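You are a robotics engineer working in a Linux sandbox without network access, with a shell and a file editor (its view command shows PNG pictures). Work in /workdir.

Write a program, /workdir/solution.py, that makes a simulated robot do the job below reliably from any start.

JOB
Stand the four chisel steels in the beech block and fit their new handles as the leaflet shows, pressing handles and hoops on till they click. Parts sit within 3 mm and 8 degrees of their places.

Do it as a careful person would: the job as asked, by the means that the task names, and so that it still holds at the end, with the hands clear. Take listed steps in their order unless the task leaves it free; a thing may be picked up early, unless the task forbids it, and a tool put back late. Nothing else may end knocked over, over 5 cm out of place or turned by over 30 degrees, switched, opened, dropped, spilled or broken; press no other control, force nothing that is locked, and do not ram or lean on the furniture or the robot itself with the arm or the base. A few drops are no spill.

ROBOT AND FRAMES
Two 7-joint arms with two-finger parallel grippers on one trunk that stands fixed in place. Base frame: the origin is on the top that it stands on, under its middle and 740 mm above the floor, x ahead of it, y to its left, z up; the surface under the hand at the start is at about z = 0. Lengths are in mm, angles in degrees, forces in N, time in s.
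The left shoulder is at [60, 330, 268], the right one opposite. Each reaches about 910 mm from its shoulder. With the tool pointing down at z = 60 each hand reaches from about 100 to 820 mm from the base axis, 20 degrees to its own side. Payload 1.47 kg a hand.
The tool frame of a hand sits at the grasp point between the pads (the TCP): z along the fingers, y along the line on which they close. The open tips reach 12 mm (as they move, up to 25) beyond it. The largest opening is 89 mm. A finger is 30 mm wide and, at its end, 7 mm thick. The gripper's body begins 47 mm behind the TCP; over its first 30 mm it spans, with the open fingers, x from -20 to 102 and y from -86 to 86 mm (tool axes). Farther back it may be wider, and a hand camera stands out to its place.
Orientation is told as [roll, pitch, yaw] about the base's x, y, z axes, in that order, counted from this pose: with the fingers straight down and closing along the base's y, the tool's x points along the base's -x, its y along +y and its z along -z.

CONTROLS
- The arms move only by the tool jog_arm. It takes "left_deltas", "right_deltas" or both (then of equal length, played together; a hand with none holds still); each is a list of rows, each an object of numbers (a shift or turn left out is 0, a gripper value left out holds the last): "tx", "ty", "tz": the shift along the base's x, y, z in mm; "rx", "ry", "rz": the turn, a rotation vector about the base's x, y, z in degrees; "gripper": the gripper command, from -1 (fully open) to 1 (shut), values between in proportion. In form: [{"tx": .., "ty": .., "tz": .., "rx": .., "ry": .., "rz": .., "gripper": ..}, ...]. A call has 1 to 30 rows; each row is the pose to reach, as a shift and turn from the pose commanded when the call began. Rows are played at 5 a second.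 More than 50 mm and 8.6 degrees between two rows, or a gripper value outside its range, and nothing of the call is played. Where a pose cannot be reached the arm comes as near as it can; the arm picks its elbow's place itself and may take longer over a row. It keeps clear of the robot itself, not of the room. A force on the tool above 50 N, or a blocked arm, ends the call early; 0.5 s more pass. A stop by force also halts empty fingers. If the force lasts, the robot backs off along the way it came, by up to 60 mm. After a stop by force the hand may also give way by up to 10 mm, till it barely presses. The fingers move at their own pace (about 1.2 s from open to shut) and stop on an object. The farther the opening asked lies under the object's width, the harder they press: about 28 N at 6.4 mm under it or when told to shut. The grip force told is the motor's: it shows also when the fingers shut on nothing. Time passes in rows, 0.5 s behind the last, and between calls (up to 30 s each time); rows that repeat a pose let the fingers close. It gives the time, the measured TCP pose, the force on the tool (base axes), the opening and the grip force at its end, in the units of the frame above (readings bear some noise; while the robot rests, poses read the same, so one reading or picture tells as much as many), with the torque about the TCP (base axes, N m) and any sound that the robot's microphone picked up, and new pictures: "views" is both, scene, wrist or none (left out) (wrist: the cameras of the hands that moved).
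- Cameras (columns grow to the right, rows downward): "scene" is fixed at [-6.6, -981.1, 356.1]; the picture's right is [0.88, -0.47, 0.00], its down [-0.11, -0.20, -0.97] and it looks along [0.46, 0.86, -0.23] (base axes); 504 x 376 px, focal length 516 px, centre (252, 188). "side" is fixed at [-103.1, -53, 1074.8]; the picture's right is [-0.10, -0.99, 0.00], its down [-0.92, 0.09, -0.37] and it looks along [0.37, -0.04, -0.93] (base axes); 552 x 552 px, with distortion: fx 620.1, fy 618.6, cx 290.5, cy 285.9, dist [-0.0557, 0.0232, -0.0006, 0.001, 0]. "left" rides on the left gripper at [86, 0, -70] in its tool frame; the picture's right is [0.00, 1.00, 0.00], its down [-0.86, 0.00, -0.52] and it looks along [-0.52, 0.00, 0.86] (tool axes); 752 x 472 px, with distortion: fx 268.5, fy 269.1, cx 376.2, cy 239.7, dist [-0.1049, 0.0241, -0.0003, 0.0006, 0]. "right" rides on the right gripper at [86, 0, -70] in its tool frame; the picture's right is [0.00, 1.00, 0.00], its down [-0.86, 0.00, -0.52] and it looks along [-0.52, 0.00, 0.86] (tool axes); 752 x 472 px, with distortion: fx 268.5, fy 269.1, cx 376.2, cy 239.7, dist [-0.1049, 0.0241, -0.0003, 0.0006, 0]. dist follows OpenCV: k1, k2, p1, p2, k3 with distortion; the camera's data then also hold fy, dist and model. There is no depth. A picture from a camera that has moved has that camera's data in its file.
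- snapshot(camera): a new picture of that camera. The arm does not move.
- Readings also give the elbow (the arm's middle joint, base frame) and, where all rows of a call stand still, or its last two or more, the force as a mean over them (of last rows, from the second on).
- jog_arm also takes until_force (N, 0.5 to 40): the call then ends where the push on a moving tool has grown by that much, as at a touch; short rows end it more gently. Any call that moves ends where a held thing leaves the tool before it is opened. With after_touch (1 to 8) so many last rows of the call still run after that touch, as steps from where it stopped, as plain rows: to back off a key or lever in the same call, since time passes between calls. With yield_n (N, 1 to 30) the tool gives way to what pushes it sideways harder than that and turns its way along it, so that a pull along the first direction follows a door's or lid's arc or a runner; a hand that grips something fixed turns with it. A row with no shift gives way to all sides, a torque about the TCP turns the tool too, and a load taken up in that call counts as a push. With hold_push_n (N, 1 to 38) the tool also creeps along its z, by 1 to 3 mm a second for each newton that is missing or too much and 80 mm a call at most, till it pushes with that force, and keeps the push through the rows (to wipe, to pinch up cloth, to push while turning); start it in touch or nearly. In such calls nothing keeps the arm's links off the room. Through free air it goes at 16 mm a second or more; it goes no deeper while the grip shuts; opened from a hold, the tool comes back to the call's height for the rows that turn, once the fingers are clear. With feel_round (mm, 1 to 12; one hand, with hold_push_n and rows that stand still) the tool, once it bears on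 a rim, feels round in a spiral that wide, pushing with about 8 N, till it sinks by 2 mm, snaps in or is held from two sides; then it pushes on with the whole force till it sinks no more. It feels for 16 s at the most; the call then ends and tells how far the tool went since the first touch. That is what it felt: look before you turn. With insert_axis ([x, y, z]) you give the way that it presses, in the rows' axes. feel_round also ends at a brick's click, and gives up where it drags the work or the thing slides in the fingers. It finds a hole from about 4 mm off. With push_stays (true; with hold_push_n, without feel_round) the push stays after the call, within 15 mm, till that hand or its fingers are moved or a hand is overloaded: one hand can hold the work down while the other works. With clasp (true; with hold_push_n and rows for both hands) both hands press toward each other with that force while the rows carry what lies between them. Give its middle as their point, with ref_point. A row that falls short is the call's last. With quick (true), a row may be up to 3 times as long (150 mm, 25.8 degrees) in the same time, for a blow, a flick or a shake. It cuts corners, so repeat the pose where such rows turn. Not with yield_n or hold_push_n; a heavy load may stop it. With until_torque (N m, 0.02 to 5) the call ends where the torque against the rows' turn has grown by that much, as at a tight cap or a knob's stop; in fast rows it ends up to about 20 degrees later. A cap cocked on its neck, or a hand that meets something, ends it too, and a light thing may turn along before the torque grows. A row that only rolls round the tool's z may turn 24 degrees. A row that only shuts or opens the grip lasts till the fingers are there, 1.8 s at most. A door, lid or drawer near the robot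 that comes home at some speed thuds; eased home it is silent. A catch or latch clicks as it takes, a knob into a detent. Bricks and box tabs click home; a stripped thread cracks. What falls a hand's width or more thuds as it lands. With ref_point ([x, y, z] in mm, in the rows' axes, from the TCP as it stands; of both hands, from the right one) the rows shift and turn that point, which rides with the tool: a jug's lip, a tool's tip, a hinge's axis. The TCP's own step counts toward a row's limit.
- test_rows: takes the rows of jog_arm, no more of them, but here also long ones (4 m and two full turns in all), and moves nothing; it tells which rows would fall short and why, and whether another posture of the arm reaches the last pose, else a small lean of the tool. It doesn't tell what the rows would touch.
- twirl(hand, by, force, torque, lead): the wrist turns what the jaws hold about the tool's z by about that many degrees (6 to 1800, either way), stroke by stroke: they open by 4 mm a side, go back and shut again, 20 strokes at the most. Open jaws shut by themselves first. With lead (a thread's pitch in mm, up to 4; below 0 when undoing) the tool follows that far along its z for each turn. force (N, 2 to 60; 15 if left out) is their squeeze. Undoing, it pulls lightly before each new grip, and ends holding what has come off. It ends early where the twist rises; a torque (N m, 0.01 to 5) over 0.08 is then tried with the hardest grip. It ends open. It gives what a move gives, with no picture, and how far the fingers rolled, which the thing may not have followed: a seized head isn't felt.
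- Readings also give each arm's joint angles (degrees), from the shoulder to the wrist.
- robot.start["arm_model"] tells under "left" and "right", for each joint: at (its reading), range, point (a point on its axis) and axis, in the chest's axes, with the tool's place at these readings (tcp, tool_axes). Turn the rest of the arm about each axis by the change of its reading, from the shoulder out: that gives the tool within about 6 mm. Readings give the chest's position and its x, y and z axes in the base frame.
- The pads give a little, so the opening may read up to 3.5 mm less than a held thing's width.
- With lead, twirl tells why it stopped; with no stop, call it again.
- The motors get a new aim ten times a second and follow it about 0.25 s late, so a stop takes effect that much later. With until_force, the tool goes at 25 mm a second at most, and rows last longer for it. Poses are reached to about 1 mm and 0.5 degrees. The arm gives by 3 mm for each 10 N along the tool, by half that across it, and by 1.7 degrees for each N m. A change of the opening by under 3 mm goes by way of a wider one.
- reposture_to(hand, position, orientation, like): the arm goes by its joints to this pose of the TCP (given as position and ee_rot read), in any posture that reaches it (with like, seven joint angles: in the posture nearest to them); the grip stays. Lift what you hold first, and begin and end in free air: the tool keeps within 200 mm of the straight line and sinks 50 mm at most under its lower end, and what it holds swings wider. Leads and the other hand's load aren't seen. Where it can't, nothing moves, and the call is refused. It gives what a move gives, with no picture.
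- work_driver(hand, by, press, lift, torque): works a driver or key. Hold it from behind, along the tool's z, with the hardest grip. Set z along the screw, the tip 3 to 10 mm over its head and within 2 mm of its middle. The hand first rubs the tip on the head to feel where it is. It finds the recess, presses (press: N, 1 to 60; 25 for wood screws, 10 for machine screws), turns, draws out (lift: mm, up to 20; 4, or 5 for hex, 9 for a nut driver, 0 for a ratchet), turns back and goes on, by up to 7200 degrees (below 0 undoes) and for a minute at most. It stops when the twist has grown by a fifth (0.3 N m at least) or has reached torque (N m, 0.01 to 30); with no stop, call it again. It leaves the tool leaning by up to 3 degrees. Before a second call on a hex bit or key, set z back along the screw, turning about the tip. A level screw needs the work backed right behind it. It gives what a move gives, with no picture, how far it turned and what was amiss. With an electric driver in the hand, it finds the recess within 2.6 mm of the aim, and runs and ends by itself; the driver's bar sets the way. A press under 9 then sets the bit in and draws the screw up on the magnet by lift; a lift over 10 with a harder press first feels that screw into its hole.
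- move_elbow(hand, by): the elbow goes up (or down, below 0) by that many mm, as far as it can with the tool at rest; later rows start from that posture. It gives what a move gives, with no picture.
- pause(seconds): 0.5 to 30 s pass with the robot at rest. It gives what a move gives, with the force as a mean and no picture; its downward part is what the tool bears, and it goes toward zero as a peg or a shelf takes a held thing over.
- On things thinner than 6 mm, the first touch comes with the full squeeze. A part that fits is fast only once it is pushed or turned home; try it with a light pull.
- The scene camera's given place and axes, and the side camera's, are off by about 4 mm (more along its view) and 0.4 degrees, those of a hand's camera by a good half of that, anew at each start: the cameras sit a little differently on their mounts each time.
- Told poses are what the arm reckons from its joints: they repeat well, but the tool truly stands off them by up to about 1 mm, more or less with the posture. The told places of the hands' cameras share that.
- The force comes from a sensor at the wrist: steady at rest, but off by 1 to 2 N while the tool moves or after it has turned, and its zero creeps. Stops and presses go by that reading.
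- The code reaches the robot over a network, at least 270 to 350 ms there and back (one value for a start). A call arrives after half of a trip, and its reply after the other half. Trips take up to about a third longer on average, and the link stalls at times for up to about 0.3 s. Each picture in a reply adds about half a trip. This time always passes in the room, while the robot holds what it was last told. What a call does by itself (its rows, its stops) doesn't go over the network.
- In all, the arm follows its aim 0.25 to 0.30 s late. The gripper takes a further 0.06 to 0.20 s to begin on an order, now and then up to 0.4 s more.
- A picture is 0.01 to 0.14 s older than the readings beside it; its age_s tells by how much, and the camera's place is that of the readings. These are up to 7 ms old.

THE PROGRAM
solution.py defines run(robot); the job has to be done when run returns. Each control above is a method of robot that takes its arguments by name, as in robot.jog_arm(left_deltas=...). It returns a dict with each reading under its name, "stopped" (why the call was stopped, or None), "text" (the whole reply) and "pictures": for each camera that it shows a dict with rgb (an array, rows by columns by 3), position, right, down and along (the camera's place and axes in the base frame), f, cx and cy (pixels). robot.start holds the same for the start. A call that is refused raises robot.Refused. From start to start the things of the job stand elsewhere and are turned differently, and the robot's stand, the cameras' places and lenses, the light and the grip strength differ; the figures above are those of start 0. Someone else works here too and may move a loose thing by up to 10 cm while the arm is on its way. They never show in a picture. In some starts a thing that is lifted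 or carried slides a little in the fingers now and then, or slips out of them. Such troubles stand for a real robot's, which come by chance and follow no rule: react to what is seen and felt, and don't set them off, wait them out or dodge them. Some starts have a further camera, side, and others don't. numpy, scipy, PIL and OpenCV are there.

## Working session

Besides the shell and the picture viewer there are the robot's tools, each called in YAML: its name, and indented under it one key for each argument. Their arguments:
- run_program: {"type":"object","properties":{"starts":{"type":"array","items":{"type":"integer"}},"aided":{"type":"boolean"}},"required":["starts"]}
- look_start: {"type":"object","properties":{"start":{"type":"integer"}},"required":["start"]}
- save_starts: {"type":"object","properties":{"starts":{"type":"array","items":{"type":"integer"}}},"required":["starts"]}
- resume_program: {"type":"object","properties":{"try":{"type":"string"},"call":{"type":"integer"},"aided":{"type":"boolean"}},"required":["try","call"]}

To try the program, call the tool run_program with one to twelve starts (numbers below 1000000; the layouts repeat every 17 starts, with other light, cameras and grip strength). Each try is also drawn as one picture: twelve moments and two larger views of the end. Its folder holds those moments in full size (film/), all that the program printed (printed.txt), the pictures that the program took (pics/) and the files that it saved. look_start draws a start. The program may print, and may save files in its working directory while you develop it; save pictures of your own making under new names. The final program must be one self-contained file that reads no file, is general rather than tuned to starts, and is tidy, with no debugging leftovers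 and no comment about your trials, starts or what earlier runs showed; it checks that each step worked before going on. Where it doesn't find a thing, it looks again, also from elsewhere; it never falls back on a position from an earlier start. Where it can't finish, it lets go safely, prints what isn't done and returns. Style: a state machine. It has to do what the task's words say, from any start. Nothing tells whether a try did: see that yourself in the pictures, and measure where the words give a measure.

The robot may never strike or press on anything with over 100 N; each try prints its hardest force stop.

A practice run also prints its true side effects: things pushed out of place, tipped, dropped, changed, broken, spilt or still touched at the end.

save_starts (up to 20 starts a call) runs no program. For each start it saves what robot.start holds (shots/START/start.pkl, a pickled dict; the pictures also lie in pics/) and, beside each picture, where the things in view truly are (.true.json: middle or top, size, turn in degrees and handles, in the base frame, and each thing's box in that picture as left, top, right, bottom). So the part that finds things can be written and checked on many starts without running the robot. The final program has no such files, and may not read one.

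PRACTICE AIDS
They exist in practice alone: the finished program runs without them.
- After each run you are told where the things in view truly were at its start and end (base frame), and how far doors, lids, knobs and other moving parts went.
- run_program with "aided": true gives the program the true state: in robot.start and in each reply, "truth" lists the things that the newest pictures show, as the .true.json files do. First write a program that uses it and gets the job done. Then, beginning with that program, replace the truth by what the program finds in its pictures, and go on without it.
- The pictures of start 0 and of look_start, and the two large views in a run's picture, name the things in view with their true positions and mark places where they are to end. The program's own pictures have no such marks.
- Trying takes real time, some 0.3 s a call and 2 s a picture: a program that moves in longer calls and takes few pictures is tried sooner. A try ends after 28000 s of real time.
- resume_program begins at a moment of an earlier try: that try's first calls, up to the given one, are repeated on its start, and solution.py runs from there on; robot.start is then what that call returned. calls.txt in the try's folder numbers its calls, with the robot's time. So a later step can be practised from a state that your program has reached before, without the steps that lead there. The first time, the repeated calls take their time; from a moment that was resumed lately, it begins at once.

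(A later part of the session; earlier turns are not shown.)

run_program:
  starts: [77,78,79,80,81,82,83,84,87,92]
  aided: true

```text
start 77: the program ran to its end; ended at 1223 s after 555 calls; force stops 0; side effects: none; picture: runs/028_start77/film.png
truly, at the start (base frame, mm): narrow chisel steel middle [469.0, 385.0, 88.0], turned -90.0 degrees; brass ferrule middle [201.0, 119.0, 8.0], turned -102.0 degrees; medium chisel steel middle [389.0, 465.0, 88.0], turned -90.0 degrees; brass ferrule middle [397.0, 536.0, 20.0], turned -118.0 degrees; wide chisel steel middle [469.0, 465.0, 88.0], turned -90.0 degrees; brass ferrule middle [163.0, 367.0, 8.0], turned 171.0 degrees; broadest chisel steel middle [434.0, 217.0, 21.0], turned 133.0 degrees; brass ferrule middle [533.0, 464.0, 8.0], turned -45.0 degrees; ash handle middle [326.0, -194.0, 69.0], turned 3.0 degrees; steel hoop middle [125.0, 211.0, 6.0], turned -14.0 degrees; boxwood handle middle [432.0, 136.0, 69.0], turned 58.0 degrees; steel hoop middle [436.0, -295.0, 6.0], turned 178.0 degrees; stained handle middle [329.0, -49.0, 69.0], turned 54.0 degrees; steel hoop middle [229.0, 68.0, 18.0], turned -89.0 degrees; walnut handle middle [174.0, 64.0, 57.0], turned 57.0 degrees; steel hoop middle [412.0, -143.0, 18.0], turned 38.0 degrees
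truly, at the end (base frame, mm): narrow chisel steel middle [336.0, 267.0, 100.0], turned -90.0 degrees; brass ferrule middle [334.0, 189.0, 148.0], turned -73.0 degrees; medium chisel steel middle [335.0, 189.0, 100.0], turned -90.0 degrees; brass ferrule middle [334.0, 111.0, 148.0], turned 167.0 degrees; wide chisel steel middle [334.0, 111.0, 100.0], turned -90.0 degrees; brass ferrule middle [335.0, 32.0, 148.0], turned -176.0 degrees; broadest chisel steel middle [336.0, 33.0, 100.0], turned 90.0 degrees; brass ferrule middle [337.0, 267.0, 148.0], turned -90.0 degrees; ash handle middle [337.0, 267.0, 200.0], turned 48.0 degrees; steel hoop middle [336.0, 33.0, 249.0], turned 9.0 degrees; boxwood handle middle [334.0, 189.0, 200.0], turned 58.0 degrees; steel hoop middle [333.0, 111.0, 249.0], turned -136.0 degrees; stained handle middle [333.0, 111.0, 200.0], turned 69.0 degrees; steel hoop middle [334.0, 189.0, 249.0], turned -60.0 degrees; walnut handle middle [336.0, 33.0, 200.0], turned 72.0 degrees; steel hoop middle [337.0, 267.0, 249.0], turned 83.0 degrees
#108 align: the 30 mm steel doesn't sit in the fingers as it should
#132 take: the left arm fell short of its goal
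#133 try_again: the left arm fell short of its goal
#134 try_again: the left arm fell short of its goal
#135 try_again: the left arm fell short of its goal
#555 All four chisels are fitted.
13 troubles calls 555 t 1223 cpu 73 MB 213

start 78: the program ran to its end; ended at 1070 s after 469 calls; force stops 0; side effects: none; picture: runs/028_start78/film.png
truly, at the start (base frame, mm): narrow chisel steel middle [471.0, 135.0, 88.0], turned -90.0 degrees; brass ferrule middle [283.0, 252.0, 20.0], turned -26.0 degrees; medium chisel steel middle [391.0, 215.0, 88.0], turned -90.0 degrees; brass ferrule middle [530.0, 298.0, 11.0], turned -53.0 degrees; wide chisel steel middle [471.0, 215.0, 88.0], turned -90.0 degrees; brass ferrule middle [344.0, 165.0, 20.0], turned 178.0 degrees; broadest chisel steel middle [457.0, 272.0, 19.0], turned 70.0 degrees; brass ferrule middle [227.0, -107.0, 20.0], turned 174.0 degrees; ash handle middle [461.0, -72.0, 69.0], turned -42.0 degrees; steel hoop middle [117.0, -199.0, 6.0], turned -2.0 degrees; boxwood handle middle [531.0, -418.0, 57.0], turned -19.0 degrees; steel hoop middle [336.0, -487.0, 18.0], turned 87.0 degrees; stained handle middle [385.0, -371.0, 69.0], turned -39.0 degrees; steel hoop middle [450.0, -471.0, 18.0], turned -66.0 degrees; walnut handle middle [486.0, -290.0, 69.0], turned -179.0 degrees; steel hoop middle [418.0, -179.0, 18.0], turned -126.0 degrees
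truly, at the end (base frame, mm): narrow chisel steel middle [334.0, 17.0, 100.0], turned -90.0 degrees; brass ferrule middle [335.0, -61.0, 148.0], turned -57.0 degrees; medium chisel steel middle [336.0, -61.0, 100.0], turned -90.0 degrees; brass ferrule middle [335.0, -217.0, 148.0], turned 46.0 degrees; wide chisel steel middle [336.0, -139.0, 100.0], turned -90.0 degrees; brass ferrule middle [334.0, 17.0, 148.0], turned 164.0 degrees; broadest chisel steel middle [335.0, -217.0, 100.0], turned -90.0 degrees; brass ferrule middle [335.0, -139.0, 148.0], turned -171.0 degrees; ash handle middle [334.0, 17.0, 200.0], turned -27.0 degrees; steel hoop middle [336.0, -139.0, 249.0], turned -31.0 degrees; boxwood handle middle [336.0, -61.0, 200.0], turned 42.0 degrees; steel hoop middle [335.0, -217.0, 249.0], turned 132.0 degrees; stained handle middle [336.0, -139.0, 200.0], turned 6.0 degrees; steel hoop middle [336.0, -61.0, 249.0], turned -6.0 degrees; walnut handle middle [335.0, -217.0, 200.0], turned -164.0 degrees; steel hoop middle [334.0, 17.0, 249.0], turned -96.0 degrees
#129 align: the 30 mm steel doesn't sit in the fingers as it should
#233 a ferrule is not where it was
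#469 All four chisels are fitted.
2 troubles calls 469 t 1070 cpu 79 MB 243

start 79: the program ran to its end; ended at 1199 s after 506 calls; force stops 0; side effects: none; picture: runs/028_start79/film.png
truly, at the start (base frame, mm): narrow chisel steel middle [419.0, 235.0, 88.0], turned -90.0 degrees; brass ferrule middle [191.0, 9.0, 20.0], turned 144.0 degrees; medium chisel steel middle [339.0, 315.0, 88.0], turned -90.0 degrees; brass ferrule middle [124.0, 137.0, 8.0], turned 48.0 degrees; wide chisel steel middle [419.0, 315.0, 88.0], turned -90.0 degrees; brass ferrule middle [293.0, 333.0, 20.0], turned -56.0 degrees; broadest chisel steel middle [220.0, 314.0, 19.0], turned 49.0 degrees; brass ferrule middle [405.0, 13.0, 20.0], turned -100.0 degrees; ash handle middle [133.0, 12.0, 57.0], turned -115.0 degrees; steel hoop middle [271.0, -384.0, 18.0], turned -6.0 degrees; boxwood handle middle [393.0, -143.0, 69.0], turned -118.0 degrees; steel hoop middle [202.0, -343.0, 18.0], turned 97.0 degrees; stained handle middle [393.0, -34.0, 69.0], turned -23.0 degrees; steel hoop middle [173.0, -122.0, 18.0], turned -38.0 degrees; walnut handle middle [514.0, -297.0, 57.0], turned -109.0 degrees; steel hoop middle [420.0, -433.0, 6.0], turned -30.0 degrees
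truly, at the end (base frame, mm): narrow chisel steel middle [284.0, 117.0, 100.0], turned -90.0 degrees; brass ferrule middle [285.0, -118.0, 148.0], turned 155.0 degrees; medium chisel steel middle [286.0, 39.0, 100.0], turned -90.0 degrees; brass ferrule middle [286.0, -39.0, 148.0], turned 17.0 degrees; wide chisel steel middle [286.0, -39.0, 100.0], turned -89.0 degrees; brass ferrule middle [284.0, 117.0, 148.0], turned -101.0 degrees; broadest chisel steel middle [284.0, -117.0, 100.0], turned -90.0 degrees; brass ferrule middle [286.0, 40.0, 148.0], turned -115.0 degrees; ash handle middle [284.0, 117.0, 200.0], turned -85.0 degrees; steel hoop middle [284.0, -117.0, 249.0], turned 54.0 degrees; boxwood handle middle [286.0, 39.0, 200.0], turned -87.0 degrees; steel hoop middle [284.0, 117.0, 249.0], turned 141.0 degrees; stained handle middle [286.0, -39.0, 200.0], turned -17.0 degrees; steel hoop middle [286.0, -39.0, 249.0], turned -23.0 degrees; walnut handle middle [284.0, -117.0, 200.0], turned -64.0 degrees; steel hoop middle [287.0, 39.0, 249.0], turned 46.0 degrees
#151 take: the left arm was stopped: stopped in row 6 (left hand): the held thing lef
#153 a ferrule is not where it was
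#304 carry: the right arm was stopped: stopped in row 9 (right hand): the held thing 
#306 a handle is not where it was
#506 All four chisels are fitted.
4 troubles calls 506 t 1199 cpu 64 MB 220

start 80: the program ran to its end; ended at 1046 s after 443 calls; force stops 0; side effects: none; picture: runs/028_start80/film.png
truly, at the start (base frame, mm): narrow chisel steel middle [469.0, 335.0, 88.0], turned -90.0 degrees; brass ferrule middle [169.0, 424.0, 8.0], turned -46.0 degrees; medium chisel steel middle [389.0, 415.0, 88.0], turned -90.0 degrees; brass ferrule middle [179.0, 149.0, 8.0], turned 8.0 degrees; wide chisel steel middle [469.0, 415.0, 88.0], turned -90.0 degrees; brass ferrule middle [448.0, 505.0, 8.0], turned 106.0 degrees; broadest chisel steel middle [442.0, 238.0, 19.0], turned 36.0 degrees; brass ferrule middle [512.0, 319.0, 20.0], turned 20.0 degrees; ash handle middle [226.0, 79.0, 69.0], turned 1.0 degrees; steel hoop middle [256.0, -250.0, 18.0], turned -142.0 degrees; boxwood handle middle [442.0, -31.0, 69.0], turned 120.0 degrees; steel hoop middle [231.0, -81.0, 18.0], turned -101.0 degrees; stained handle middle [161.0, -179.0, 57.0], turned 12.0 degrees; steel hoop middle [141.0, 81.0, 6.0], turned -118.0 degrees; walnut handle middle [470.0, 81.0, 69.0], turned -49.0 degrees; steel hoop middle [204.0, 29.0, 13.0], turned -95.0 degrees
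truly, at the end (base frame, mm): narrow chisel steel middle [336.0, 217.0, 100.0], turned -90.0 degrees; brass ferrule middle [335.0, 217.0, 148.0], turned -106.0 degrees; medium chisel steel middle [334.0, 138.0, 100.0], turned -90.0 degrees; brass ferrule middle [334.0, 139.0, 148.0], turned -8.0 degrees; wide chisel steel middle [334.0, 61.0, 100.0], turned -90.0 degrees; brass ferrule middle [334.0, 61.0, 148.0], turned 31.0 degrees; broadest chisel steel middle [334.0, -17.0, 100.0], turned 90.0 degrees; brass ferrule middle [334.0, -17.0, 148.0], turned -11.0 degrees; ash handle middle [336.0, 217.0, 200.0], turned 32.0 degrees; steel hoop middle [334.0, 61.0, 249.0], turned -112.0 degrees; boxwood handle middle [334.0, 138.0, 200.0], turned 134.0 degrees; steel hoop middle [336.0, 217.0, 249.0], turned -57.0 degrees; stained handle middle [334.0, 61.0, 200.0], turned -62.0 degrees; steel hoop middle [334.0, 138.0, 249.0], turned -134.0 degrees; walnut handle middle [334.0, -17.0, 200.0], turned -64.0 degrees; steel hoop middle [334.0, -17.0, 249.0], turned 34.0 degrees
#110 the 30 mm steel stopped 42 mm short of its seat
#358 a hoop is not where it was
#443 All four chisels are fitted.
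2 troubles calls 443 t 1045 cpu 61 MB 229

start 81: the program ran to its end; ended at 1090 s after 480 calls; force stops 0; side effects: none; picture: runs/028_start81/film.png
truly, at the start (base frame, mm): narrow chisel steel middle [469.0, 335.0, 88.0], turned -90.0 degrees; brass ferrule middle [185.0, 388.0, 8.0], turned -116.0 degrees; medium chisel steel middle [389.0, 415.0, 88.0], turned -90.0 degrees; brass ferrule middle [285.0, 447.0, 20.0], turned -110.0 degrees; wide chisel steel middle [469.0, 415.0, 88.0], turned -90.0 degrees; brass ferrule middle [205.0, 118.0, 14.0], turned -52.0 degrees; broadest chisel steel middle [487.0, 29.0, 19.0], turned -27.0 degrees; brass ferrule middle [445.0, 112.0, 20.0], turned 49.0 degrees; ash handle middle [510.0, -61.0, 69.0], turned 7.0 degrees; steel hoop middle [223.0, -293.0, 14.0], turned 100.0 degrees; boxwood handle middle [187.0, -103.0, 57.0], turned -29.0 degrees; steel hoop middle [485.0, -242.0, 18.0], turned -1.0 degrees; stained handle middle [175.0, 82.0, 19.0], turned -67.0 degrees; steel hoop middle [330.0, -255.0, 18.0], turned -171.0 degrees; walnut handle middle [324.0, -311.0, 57.0], turned 14.0 degrees; steel hoop middle [237.0, -20.0, 18.0], turned -26.0 degrees
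truly, at the end (base frame, mm): narrow chisel steel middle [336.0, 217.0, 100.0], turned -90.0 degrees; brass ferrule middle [335.0, 61.0, 148.0], turned 168.0 degrees; medium chisel steel middle [334.0, 139.0, 100.0], turned -90.0 degrees; wide chisel steel middle [334.0, 61.0, 100.0], turned -90.0 degrees; brass ferrule middle [335.0, -17.0, 148.0], turned 6.0 degrees; broadest chisel steel middle [335.0, -17.0, 100.0], turned -90.0 degrees; brass ferrule middle [335.0, 139.0, 148.0], turned 51.0 degrees; ash handle middle [336.0, 217.0, 200.0], turned 37.0 degrees; steel hoop middle [335.0, -17.0, 249.0], turned 41.0 degrees; boxwood handle middle [334.0, 139.0, 200.0], turned 17.0 degrees; steel hoop middle [334.0, 139.0, 249.0], turned 44.0 degrees; stained handle middle [334.0, 61.0, 200.0], turned 120.0 degrees; steel hoop middle [336.0, 217.0, 249.0], turned -126.0 degrees; walnut handle middle [335.0, -17.0, 200.0], turned 59.0 degrees; steel hoop middle [334.0, 61.0, 249.0], turned -26.0 degrees; green boot sock middle [175.0, 758.0, 3.0], its own corners (two of the hem, then the upper outer ends) [[3.0, 803.0, 6.0], [176.0, 672.0, 1.0], [363.0, 766.0, 2.0], [324.0, 836.0, 5.0]], the middle of its top edge [162.0, 770.0, 2.0], 100% lying open
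#480 All four chisels are fitted.
0 troubles calls 480 t 1090 cpu 70 MB 224

start 82: the program ran to its end; ended at 1106 s after 487 calls; force stops 0; side effects: none; picture: runs/028_start82/film.png
truly, at the start (base frame, mm): narrow chisel steel middle [419.0, 85.0, 88.0], turned -90.0 degrees; brass ferrule middle [139.0, -60.0, 8.0], turned 141.0 degrees; medium chisel steel middle [339.0, 165.0, 88.0], turned -90.0 degrees; brass ferrule middle [268.0, 251.0, 13.0], turned -150.0 degrees; wide chisel steel middle [419.0, 165.0, 88.0], turned -90.0 degrees; brass ferrule middle [334.0, 214.0, 20.0], turned 8.0 degrees; broadest chisel steel middle [161.0, -141.0, 15.0], turned -142.0 degrees; brass ferrule middle [429.0, -159.0, 20.0], turned -139.0 degrees; ash handle middle [368.0, -326.0, 69.0], turned -43.0 degrees; steel hoop middle [107.0, -123.0, 6.0], turned -10.0 degrees; boxwood handle middle [371.0, -176.0, 69.0], turned 133.0 degrees; stained handle middle [371.0, -256.0, 69.0], turned 46.0 degrees; steel hoop middle [456.0, -270.0, 18.0], turned -14.0 degrees; walnut handle middle [224.0, -527.0, 69.0], turned 82.0 degrees; steel hoop middle [378.0, -119.0, 18.0], turned 12.0 degrees; chisel leaflet middle [591.0, -125.0, 133.0], turned -90.0 degrees
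truly, at the end (base frame, mm): narrow chisel steel middle [284.0, -33.0, 100.0], turned -90.0 degrees; brass ferrule middle [285.0, -189.0, 148.0], turned 96.0 degrees; medium chisel steel middle [286.0, -111.0, 100.0], turned -90.0 degrees; brass ferrule middle [285.0, -267.0, 148.0], turned -40.0 degrees; wide chisel steel middle [286.0, -189.0, 100.0], turned -90.0 degrees; brass ferrule middle [287.0, -111.0, 148.0], turned -39.0 degrees; broadest chisel steel middle [285.0, -266.0, 100.0], turned -90.0 degrees; brass ferrule middle [284.0, -32.0, 148.0], turned -109.0 degrees; ash handle middle [284.0, -33.0, 200.0], turned 1.0 degrees; steel hoop middle [286.0, -189.0, 249.0], turned 66.0 degrees; boxwood handle middle [287.0, -111.0, 200.0], turned 148.0 degrees; steel hoop middle [287.0, -111.0, 249.0], turned -159.0 degrees; stained handle middle [286.0, -189.0, 200.0], turned 61.0 degrees; steel hoop middle [284.0, -266.0, 249.0], turned -14.0 degrees; walnut handle middle [284.0, -266.0, 200.0], turned 97.0 degrees; steel hoop middle [283.0, -33.0, 249.0], turned 28.0 degrees
#88 the 22 mm steel stopped 42 mm short of its seat
#143 the 30 mm steel stopped 43 mm short of its seat
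#150 the 30 mm steel stopped 41 mm short of its seat
#156 the 30 mm steel stopped 42 mm short of its seat
#162 the 30 mm steel stopped 42 mm short of its seat
#487 All four chisels are fitted.
7 troubles calls 487 t 1106 cpu 66 MB 236

start 83: the program ran to its end; ended at 1122 s after 471 calls; force stops 0; side effects: none; picture: runs/028_start83/film.png
truly, at the start (base frame, mm): narrow chisel steel middle [469.0, 185.0, 88.0], turned -90.0 degrees; brass ferrule middle [175.0, 50.0, 8.0], turned 91.0 degrees; medium chisel steel middle [389.0, 265.0, 88.0], turned -90.0 degrees; brass ferrule middle [166.0, 225.0, 8.0], turned -95.0 degrees; wide chisel steel middle [469.0, 265.0, 88.0], turned -90.0 degrees; brass ferrule middle [332.0, 138.0, 20.0], turned 177.0 degrees; broadest chisel steel middle [318.0, 277.0, 21.0], turned -162.0 degrees; brass ferrule middle [201.0, 285.0, 8.0], turned -17.0 degrees; ash handle middle [220.0, -233.0, 69.0], turned -63.0 degrees; steel hoop middle [508.0, -55.0, 18.0], turned -61.0 degrees; boxwood handle middle [232.0, -434.0, 69.0], turned -16.0 degrees; steel hoop middle [139.0, -103.0, 6.0], turned 72.0 degrees; stained handle middle [500.0, 45.0, 69.0], turned 80.0 degrees; steel hoop middle [235.0, 8.0, 18.0], turned -23.0 degrees; walnut handle middle [573.0, -501.0, 15.0], turned -81.0 degrees; steel hoop middle [328.0, -454.0, 6.0], turned -167.0 degrees
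truly, at the end (base frame, mm): narrow chisel steel middle [334.0, 68.0, 100.0], turned -90.0 degrees; brass ferrule middle [335.0, -167.0, 148.0], turned 91.0 degrees; medium chisel steel middle [334.0, -10.0, 100.0], turned -90.0 degrees; brass ferrule middle [334.0, -10.0, 148.0], turned -97.0 degrees; wide chisel steel middle [336.0, -88.0, 100.0], turned -90.0 degrees; brass ferrule middle [334.0, 68.0, 148.0], turned 159.0 degrees; broadest chisel steel middle [336.0, -167.0, 100.0], turned 90.0 degrees; brass ferrule middle [335.0, -88.0, 148.0], turned -63.0 degrees; ash handle middle [333.0, 68.0, 200.0], turned -37.0 degrees; steel hoop middle [336.0, -167.0, 249.0], turned -60.0 degrees; boxwood handle middle [334.0, -10.0, 200.0], turned -16.0 degrees; steel hoop middle [333.0, 68.0, 249.0], turned 105.0 degrees; stained handle middle [336.0, -88.0, 200.0], turned 65.0 degrees; steel hoop middle [336.0, -88.0, 249.0], turned -23.0 degrees; walnut handle middle [336.0, -167.0, 200.0], turned 59.0 degrees; steel hoop middle [334.0, -10.0, 249.0], turned -92.0 degrees
#108 carry: the left arm was stopped: stopped in row 7 (left hand): the held thing le
#110 a 30 mm steel is not where it was
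#471 All four chisels are fitted.
2 troubles calls 471 t 1122 cpu 102 MB 224

start 84: the program ran to its end; ended at 1419 s after 601 calls; force stops 0; side effects: none; picture: runs/028_start84/film.png
truly, at the start (base frame, mm): narrow chisel steel middle [419.0, 285.0, 88.0], turned -90.0 degrees; brass ferrule middle [278.0, 430.0, 20.0], turned 158.0 degrees; medium chisel steel middle [339.0, 365.0, 88.0], turned -90.0 degrees; brass ferrule middle [399.0, 161.0, 20.0], turned 119.0 degrees; wide chisel steel middle [419.0, 365.0, 88.0], turned -90.0 degrees; brass ferrule middle [248.0, 324.0, 20.0], turned -38.0 degrees; broadest chisel steel middle [569.0, 433.0, 7.0], turned -52.0 degrees; brass ferrule middle [130.0, 88.0, 8.0], turned -4.0 degrees; ash handle middle [281.0, -196.0, 69.0], turned -175.0 degrees; steel hoop middle [158.0, 2.0, 14.0], turned -103.0 degrees; boxwood handle middle [43.0, -96.0, 15.0], turned 139.0 degrees; steel hoop middle [426.0, -64.0, 18.0], turned 118.0 degrees; stained handle middle [380.0, -332.0, 69.0], turned -33.0 degrees; steel hoop middle [379.0, 115.0, 18.0], turned -19.0 degrees; walnut handle middle [205.0, -323.0, 27.0], turned 96.0 degrees; steel hoop middle [556.0, -208.0, 6.0], turned 122.0 degrees
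truly, at the end (base frame, mm): narrow chisel steel middle [284.0, 167.0, 100.0], turned -90.0 degrees; brass ferrule middle [285.0, -66.0, 148.0], turned 69.0 degrees; medium chisel steel middle [284.0, 89.0, 100.0], turned -90.0 degrees; brass ferrule middle [284.0, 167.0, 148.0], turned 106.0 degrees; wide chisel steel middle [286.0, 11.0, 100.0], turned -90.0 degrees; brass ferrule middle [284.0, 89.0, 148.0], turned -85.0 degrees; broadest chisel steel middle [285.0, -67.0, 100.0], turned -90.0 degrees; brass ferrule middle [286.0, 11.0, 148.0], turned -34.0 degrees; ash handle middle [284.0, 167.0, 200.0], turned -149.0 degrees; steel hoop middle [286.0, 11.0, 249.0], turned -33.0 degrees; boxwood handle middle [284.0, 89.0, 200.0], turned 60.0 degrees; steel hoop middle [283.0, 167.0, 249.0], turned 133.0 degrees; stained handle middle [286.0, 11.0, 200.0], turned 27.0 degrees; steel hoop middle [284.0, 89.0, 249.0], turned -34.0 degrees; walnut handle middle [284.0, -67.0, 200.0], turned 177.0 degrees; steel hoop middle [284.0, -67.0, 249.0], turned 150.0 degrees
#86 carry: the left arm was stopped: stopped in row 12 (left hand): the held thing l
#88 a 22 mm steel is not where it was
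#118 the 22 mm steel stopped 44 mm short of its seat
#125 the 22 mm steel stopped 41 mm short of its seat
#135 the 22 mm steel stopped 33 mm short of its seat
#601 All four chisels are fitted.
13 troubles calls 601 t 1419 cpu 96 MB 241

start 87: the program ran to its end; ended at 759 s after 328 calls; force stops 0; side effects: handle narrow is still touched; picture: runs/028_start87/film.png
truly, at the start (base frame, mm): narrow chisel steel middle [469.0, 235.0, 88.0], turned -90.0 degrees; brass ferrule middle [423.0, 69.0, 20.0], turned -119.0 degrees; medium chisel steel middle [389.0, 315.0, 88.0], turned -90.0 degrees; brass ferrule middle [462.0, 177.0, 20.0], turned 162.0 degrees; wide chisel steel middle [469.0, 315.0, 88.0], turned -90.0 degrees; brass ferrule middle [562.0, 328.0, 8.0], turned -28.0 degrees; broadest chisel steel middle [506.0, 377.0, 17.0], turned -94.0 degrees; brass ferrule middle [231.0, 63.0, 20.0], turned 144.0 degrees; ash handle middle [458.0, -448.0, 15.0], turned 175.0 degrees; steel hoop middle [414.0, -127.0, 18.0], turned -16.0 degrees; boxwood handle middle [453.0, -257.0, 69.0], turned -126.0 degrees; steel hoop middle [247.0, -43.0, 18.0], turned 125.0 degrees; stained handle middle [565.0, -251.0, 57.0], turned 45.0 degrees; steel hoop middle [523.0, -326.0, 14.0], turned -21.0 degrees; walnut handle middle [375.0, -249.0, 69.0], turned -117.0 degrees; steel hoop middle [208.0, -340.0, 14.0], turned 30.0 degrees
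truly, at the end (base frame, mm): narrow chisel steel middle [336.0, 117.0, 100.0], turned -90.0 degrees; brass ferrule middle [338.0, 38.0, 148.0], turned -136.0 degrees; medium chisel steel middle [336.0, 39.0, 100.0], turned -90.0 degrees; brass ferrule middle [339.0, -117.0, 148.0], turned 133.0 degrees; wide chisel steel middle [336.0, -39.0, 100.0], turned -90.0 degrees; brass ferrule middle [338.0, -39.0, 148.0], turned -88.0 degrees; broadest chisel steel middle [337.0, -117.0, 100.0], turned -90.0 degrees; brass ferrule middle [338.0, 117.0, 148.0], turned 160.0 degrees; ash handle middle [340.0, 116.0, 229.0], turned -30.0 degrees; steel hoop middle [414.0, -127.0, 18.0], turned -16.0 degrees; boxwood handle middle [453.0, -257.0, 69.0], turned -126.0 degrees; steel hoop middle [247.0, -43.0, 18.0], turned 125.0 degrees; stained handle middle [565.0, -251.0, 57.0], turned 45.0 degrees; steel hoop middle [523.0, -326.0, 14.0], turned -21.0 degrees; walnut handle middle [375.0, -249.0, 69.0], turned -117.0 degrees; steel hoop middle [208.0, -340.0, 14.0], turned 30.0 degrees
#54 the 10 mm steel stopped 42 mm short of its seat
#111 carry: the left arm was stopped: stopped in row 18 (left hand): the held thing l
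#113 a 30 mm steel is not where it was
#268 the handle stopped 29 mm short of its seat
#275 the handle stopped 29 mm short of its seat
ABORTED
12 troubles calls 328 t 759 cpu 64 MB 246

start 92: the program ran to its end; ended at 1284 s after 557 calls; force stops 0; side effects: none; picture: runs/028_start92/film.png
truly, at the start (base frame, mm): narrow chisel steel middle [469.0, 135.0, 88.0], turned -90.0 degrees; brass ferrule middle [171.0, 86.0, 8.0], turned 127.0 degrees; medium chisel steel middle [389.0, 215.0, 88.0], turned -90.0 degrees; brass ferrule middle [525.0, 162.0, 13.0], turned 63.0 degrees; wide chisel steel middle [469.0, 215.0, 88.0], turned -90.0 degrees; brass ferrule middle [546.0, 209.0, 8.0], turned 68.0 degrees; broadest chisel steel middle [502.0, 301.0, 10.0], turned -99.0 degrees; brass ferrule middle [156.0, 203.0, 8.0], turned -20.0 degrees; ash handle middle [447.0, -117.0, 69.0], turned 76.0 degrees; steel hoop middle [220.0, -146.0, 18.0], turned -157.0 degrees; boxwood handle middle [464.0, -238.0, 69.0], turned 21.0 degrees; steel hoop middle [414.0, -284.0, 18.0], turned 89.0 degrees; stained handle middle [466.0, -59.0, 69.0], turned -174.0 degrees; steel hoop middle [208.0, -309.0, 14.0], turned 37.0 degrees; walnut handle middle [463.0, -183.0, 69.0], turned 71.0 degrees; steel hoop middle [244.0, -484.0, 18.0], turned -121.0 degrees
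truly, at the end (base frame, mm): narrow chisel steel middle [335.0, 18.0, 100.0], turned -91.0 degrees; brass ferrule middle [334.0, -61.0, 148.0], turned 97.0 degrees; medium chisel steel middle [334.0, -61.0, 100.0], turned -90.0 degrees; brass ferrule middle [335.0, -217.0, 148.0], turned 111.0 degrees; wide chisel steel middle [334.0, -139.0, 100.0], turned -90.0 degrees; brass ferrule middle [334.0, -140.0, 148.0], turned 37.0 degrees; broadest chisel steel middle [334.0, -217.0, 100.0], turned -90.0 degrees; brass ferrule middle [335.0, 18.0, 148.0], turned -17.0 degrees; ash handle middle [335.0, 18.0, 200.0], turned 110.0 degrees; steel hoop middle [334.0, -139.0, 249.0], turned -142.0 degrees; boxwood handle middle [334.0, -61.0, 200.0], turned 51.0 degrees; steel hoop middle [335.0, 18.0, 249.0], turned 137.0 degrees; stained handle middle [334.0, -139.0, 200.0], turned -173.0 degrees; steel hoop middle [334.0, -217.0, 249.0], turned 44.0 degrees; walnut handle middle [334.0, -217.0, 200.0], turned 62.0 degrees; steel hoop middle [334.0, -61.0, 249.0], turned -30.0 degrees
#127 carry: the right arm was stopped: stopped in row 20 (right hand): the held thing
#129 a 30 mm steel is not where it was
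#176 align: the 30 mm steel doesn't sit in the fingers as it should
#180 align: the 30 mm steel doesn't sit in the fingers as it should
#301 a handle is not where it was
#557 All four chisels are fitted.
6 troubles calls 557 t 1284 cpu 121 MB 223
```

```bash
cd /workdir/runs; awk '/locate handle/{p=1} p' 028_start87/log.txt | grep -v "jog_arm  \[\|jog_arm 4\|fit h" | cut -c1-150 | head -36; echo ====; awk '/locate 22/{p=1} p' 028_start82/log.txt | grep -v "jog_arm  \[\|jog_arm 4\|fit " | cut -c1-150 | head -52
```

```text
#246 t572 locate handle [ 457.7 -448.1   14.6] -> slot 0
    orient handle lean 94 FLIPPED conv 0.00 -> 0.02 TRUE[-1.2 -0.3  1.2] t87
    plan handle right 8.2 fit +33 -60 w 31.6 47.6 z 32.1
    held 0.36 [-0.3 -0.4 -2.1] [-0.8 -1.9  0. ] TRUE[ 1.5 -1.5  2. ] t179
    sight_chisel 0.50 [ 3.6 -0.2 78. ] axis [ 2.7 -0.4] [340.2 117.  147.9] TRUE[-2.2  0.   0.1] t2
    held 0.34 [-0.4  0.3 -1. ] [ 0.6  0.4 -0. ] TRUE[ 1.4 -0.2  1.2] t178
    sight_chisel 0.46 [ 3.5  0.1 77.9] axis [ 2.1 -0.1] [340.1 117.3 147.8] TRUE[-2.1 -0.3  0.2] t2
    held 0.37 [-0.5 -0.2 -1.1] [-0.6  0.4  0. ] TRUE[ 1.7 -1.2  1.2] t176
    sight_chisel 0.46 [ 3.7  0.  77.9] axis [ 2.6 -0.2] [340.3 117.2 147.8] TRUE[-2.3 -0.2  0.2] t2
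   #268 jog_arm 3 STOP row 6:  [362.9 112.4 243.4] F [ 0.1 -0.1  1. ] w 30.0
!! the handle stopped 29 mm short of its seat
    held 0.41 [-1.2 -0.5 -1.1] [-0.7 -0.6  0. ] TRUE[-0.5  1.1  0.8] t178
    sight_chisel 0.43 [ 0.9 -0.  77.8] axis [1.4 0.1] [337.4 117.2 147.7] TRUE[ 0.6 -0.2  0.3] t2
   #275 jog_arm 3 STOP row 6:  [322.8 118.7 245.3] F [-0.1  0.1  1. ] w 30.0
!! the handle stopped 29 mm short of its seat
    held 0.44 [-1.9  0.4 -1. ] [ 0.2 -0.1 -0. ] TRUE[0.5 0.9 0.6] t179
    sight_chisel 0.47 [ 2.5 -1.1 77.9] axis [ 1.7 -0.2] [339.  116.1 147.8] TRUE[-1.   0.9  0.2] t2
    held 0.41 [-1.9  0.5 -1.1] [-0.1 -0.6 -0. ] TRUE[0.5 0.3 0.8] t179
    sight_chisel 0.48 [ 2.3 -1.3 77.9] axis [ 1.8 -0.3] [338.8 115.9 147.8] TRUE[-0.8  1.1  0.2] t2
   #283 jog_arm 3 STOP row 6:  [348.4  98.6 244.6] F [ 0.4 -0.1  0.7] w 30.0
!! the handle stopped 29 mm short of its seat
    held 0.39 [-1.2  0.8 -1.3] [ 0.7 -0.9 -0. ] TRUE[-0.3 -0.2  1.3] t179
    sight_chisel 0.45 [ 0.6 -0.5 77.9] axis [ 1.3 -0.2] [337.2 116.7 147.8] TRUE[0.8 0.3 0.2] t2
   #291 jog_arm 3 STOP row 6:  [321.1 111.8 245.3] F [ 0.3 -0.2  0.4] w 30.0
!! the handle stopped 29 mm short of its seat
    held 0.35 [-1.3  0.2 -1.1] [0.5 1.7 0. ] TRUE[0.6 0.2 1.4] t178
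    sight_chisel 0.49 [ 3.5 -0.9 77.9] axis [ 2.6 -0.5] [340.1 116.4 147.8] TRUE[-2.1  0.6  0.2] t2
    held 0.35 [-0.8  0.4 -1.7] [ 0.  -1.9 -0. ] TRUE[1.6 0.1 1.6] t175
    sight_chisel 0.45 [ 3.4 -0.7 77.9] axis [ 1.9 -0.4] [340.  116.5 147.8] TRUE[-2.   0.5  0.2] t2
    held 0.36 [-1.4 -0.4 -1.4] [0.6 0.5 0. ] TRUE[ 0.5 -0.3  1.6] t179
    sight_chisel 0.48 [ 3.5 -0.7 77.9] axis [ 2.6 -0.6] [340.1 116.5 147.8] TRUE[-2.1  0.5  0.2] t2
   #300 jog_arm 3 STOP row 6:  [359.7 108.  243.6] F [-0.1  0.1  0.6] w 30.0
!! the handle stopped 29 mm short of its seat
    held 0.32 [ 0.2  0.7 -0.4] [ 0.4  1.3 -0. ] TRUE[ 1.2 -1.7 -2.4] t177
!! align: the handle doesn't sit in the fingers as it should
#304 t706 recover
====
#73 t185 locate 22 mm steel [418.3 164.8  87.9] -> slot 2
    held 0.49 [ 0.2  0.1 -0.1] [ -0.1   1.  -16.7] TRUE[ 1.5 -0.4 -0.1] t1 y-88 my y-107
    sight_slot 0.83 [ 0.1  0.1 -0. ] [-0.  0. -0.]
   #88 jog_arm 3 STOP row 6:  [ 285.3 -190.7  209.7] F [0.5 0.2 0.4] w 6.8
!! the 22 mm steel stopped 42 mm short of its seat
    held 0.53 [ 1.3 -0.1 -0.9] [-0.  -0.2  2. ] TRUE[-0.8 -0.4  1.2] t1 y-88 my y-88
    sight_slot 0.84 [-0.2  0.6 -0. ] [-0.  0. -0.]
   #94 jog_arm 3 STOP row 23:  [ 283.8 -189.3  167.7] F [-0.4 -0.1  0.6] w 6.8
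    check 0.52 [-0.9  0.7 29.4] axis [-0.6  0.1] [ 284.3 -188.    99. ] TRUE[-0.3  0.   1. ] t1 y-90
#96 t232 locate 30 mm steel [ 161.2 -140.9   15.8] -> slot 3
    plan 30 mm steel left 12.3 PARK [ 428.5 -129.6   13.6] +0 -4 w 30 46 z 37.6
    held 0.73 [ 0.8  1.1 -0.2] [ 0.1  0.1 -0.5] TRUE[ 0.6 -0.6  1.3] t87 y-165 my y3
   #122 jog_arm 3 STOP row 18:  [411.1 -61.4  42.5] F [ 0.  -0.4 -0.1] w 29.9
#124 t305 locate 30 mm steel [409.9 -60.2  18.6] -> slot 3
    held 0.56 [-1.1  0.9 -1.4] [-0.2  0.3 -0. ] TRUE[ 2.1 -0.  -0.2] t2 y-75 my y-270
    sight_slot 0.79 [ 1.5 -0.5 -0. ] [-0.  -0.  -0.1]
   #143 jog_arm 3 STOP row 5:  [ 310.  -266.6  212.2] F [ 0.1 -0.4  0.4] w 6.8
!! the 30 mm steel stopped 43 mm short of its seat
    held 0.63 [ 1.   0.6 -2.8] [ 0.1  2.9 -0.2] TRUE[2.2 0.2 1.8] t3 y-75 my y-270
    sight_slot 0.79 [-0.3  0.2  0. ] [ 0. -0. -0.]
    held 0.61 [0.7 0.  0.1] [0.  0.3 0.5] TRUE[2.6 0.8 1.1] t0 y-75 my y-269
    sight_slot 0.78 [ 0.4 -0.4 -0. ] [-0. -0.  0.]
   #150 jog_arm 3 STOP row 6:  [ 313.6 -266.8  211. ] F [0.3 0.2 0.4] w 6.8
!! the 30 mm steel stopped 41 mm short of its seat
    held 0.65 [ 0.7 -0.1 -0. ] [-0.   0.6  0.3] TRUE[2.1 0.2 1.6] t0 y-75 my y-269
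    sight_slot 0.74 [-0.1  0.1 -0. ] [-0. -0.  0.]
   #156 jog_arm 3 STOP row 6:  [ 314.3 -266.8  211.1] F [-0.2 -0.2  0.3] w 6.8
!! the 30 mm steel stopped 42 mm short of its seat
    held 0.62 [0.7 0.3 0.1] [-0.   0.7  1.2] TRUE[2.2 1.  1.1] t0 y-75 my y-269
    sight_slot 0.73 [ 0.2 -0.1 -0. ] [-0. -0.  0.]
   #162 jog_arm 3 STOP row 6:  [ 311.4 -266.3  210.9] F [0.1 0.1 0.2] w 6.8
!! the 30 mm steel stopped 42 mm short of its seat
    held 0.63 [ 0.7 -0.1  0.1] [0.1 1.  2.5] TRUE[ 1.9 -0.   0.8] t0 y-74 my y-267
    sight_slot 0.84 [-0.3  0.6 -0. ] [-0.  -0.  -0.1]
   #168 jog_arm 3 STOP row 6:  [ 312.3 -266.1  210.8] F [-0.1  0.4  0.3] w 6.8
!! the 30 mm steel stopped 42 mm short of its seat
    held 0.67 [ 1.  -0.2  0. ] [ 0.3  2.  15.7] TRUE[ 1.2 -0.   1.3] t0 y-74 my y-254
    sight_slot 0.80 [ 0.  -0.3 -0. ] [-0. -0. -0.]
    held 0.62 [ 1.1 -0.3  0.1] [ 0.1  1.7 12.2] TRUE[ 1.1 -0.3  1. ] t2 y-90 my y87
    sight_slot 0.77 [-0.3 -0.3  0. ] [ 0.  -0.  -0.1]
   #175 jog_arm 3 STOP row 21:  [ 312.  -273.4  172.5] F [ 0.3  0.  -1.1] w 6.8
    check 0.56 [ 1.2  0.6 30. ] axis [ 1.7 -0.1] [ 287.8 -266.7   99.4] TRUE[-1.8  0.7  0.6] t1 y-90
#177 t412 locate ferrule [ 429.4 -158.9   19.9] -> slot 0
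    orient ferrule lean 0  conv 0.00 -> 0.31 TRUE[-0.3  0.2  0.4] t0
    held 0.51 [ 0.1  0.9 -0.1] [ 0.2 -0.8  0. ] TRUE[-0.1  0.3  0. ] t1
    sight_chisel 0.58 [ 0.2  0.1 30. ] axis [ 0.7 -0.1] [286.7 -33.2  99.6] TRUE[-0.7  0.2  0.4] t1 y-89
   #194 jog_arm 3 STOP row 19:  [289.4 -23.4 169.5] F [0.2 0.  0.6] w 22.9
    check 0.54 [ 1.1  0.4 78.2] axis [1.5 0.3] [287.5 -32.9 147.8] TRUE[-0.5  0.9  0.2] t1
#196 t449 locate ferrule [333.3 213.4  20. ] -> slot 1
    orient ferrule lean 0  conv 0.00 -> 0.27 TRUE[-0.   1.1  0.3] t0
    held 0.54 [0.4 0.8 0. ] [ 0.4 -0.9  0. ] TRUE[-0.   0.4 -0.3] t1
    sight_chisel 0.56 [-1.2  0.2 30. ] axis [0.4 0.1] [ 285.3 -111.1   99.6] TRUE[-0.3  0.1  0.4] t0 y-87
```

```bash
cd /workdir; ls; wc -l src/*; ls runs | tail -15
```

```text
__pycache__
dev
main.py
pics
runs
shots
solution.py
src
start0
   103 src/a_head.py
   135 src/b_shapes.py
   160 src/c_dims.py
   276 src/d_view.py
   160 src/e_arm.py
   482 src/f_bench.py
   159 src/g_mover.py
   298 src/h_plan.py
   441 src/i_job.py
  2214 total
023_start75
023_start76
025_start73
026_start73
027_start74
028_start77
028_start78
028_start79
028_start80
028_start81
028_start82
028_start83
028_start84
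028_start87
028_start92
```

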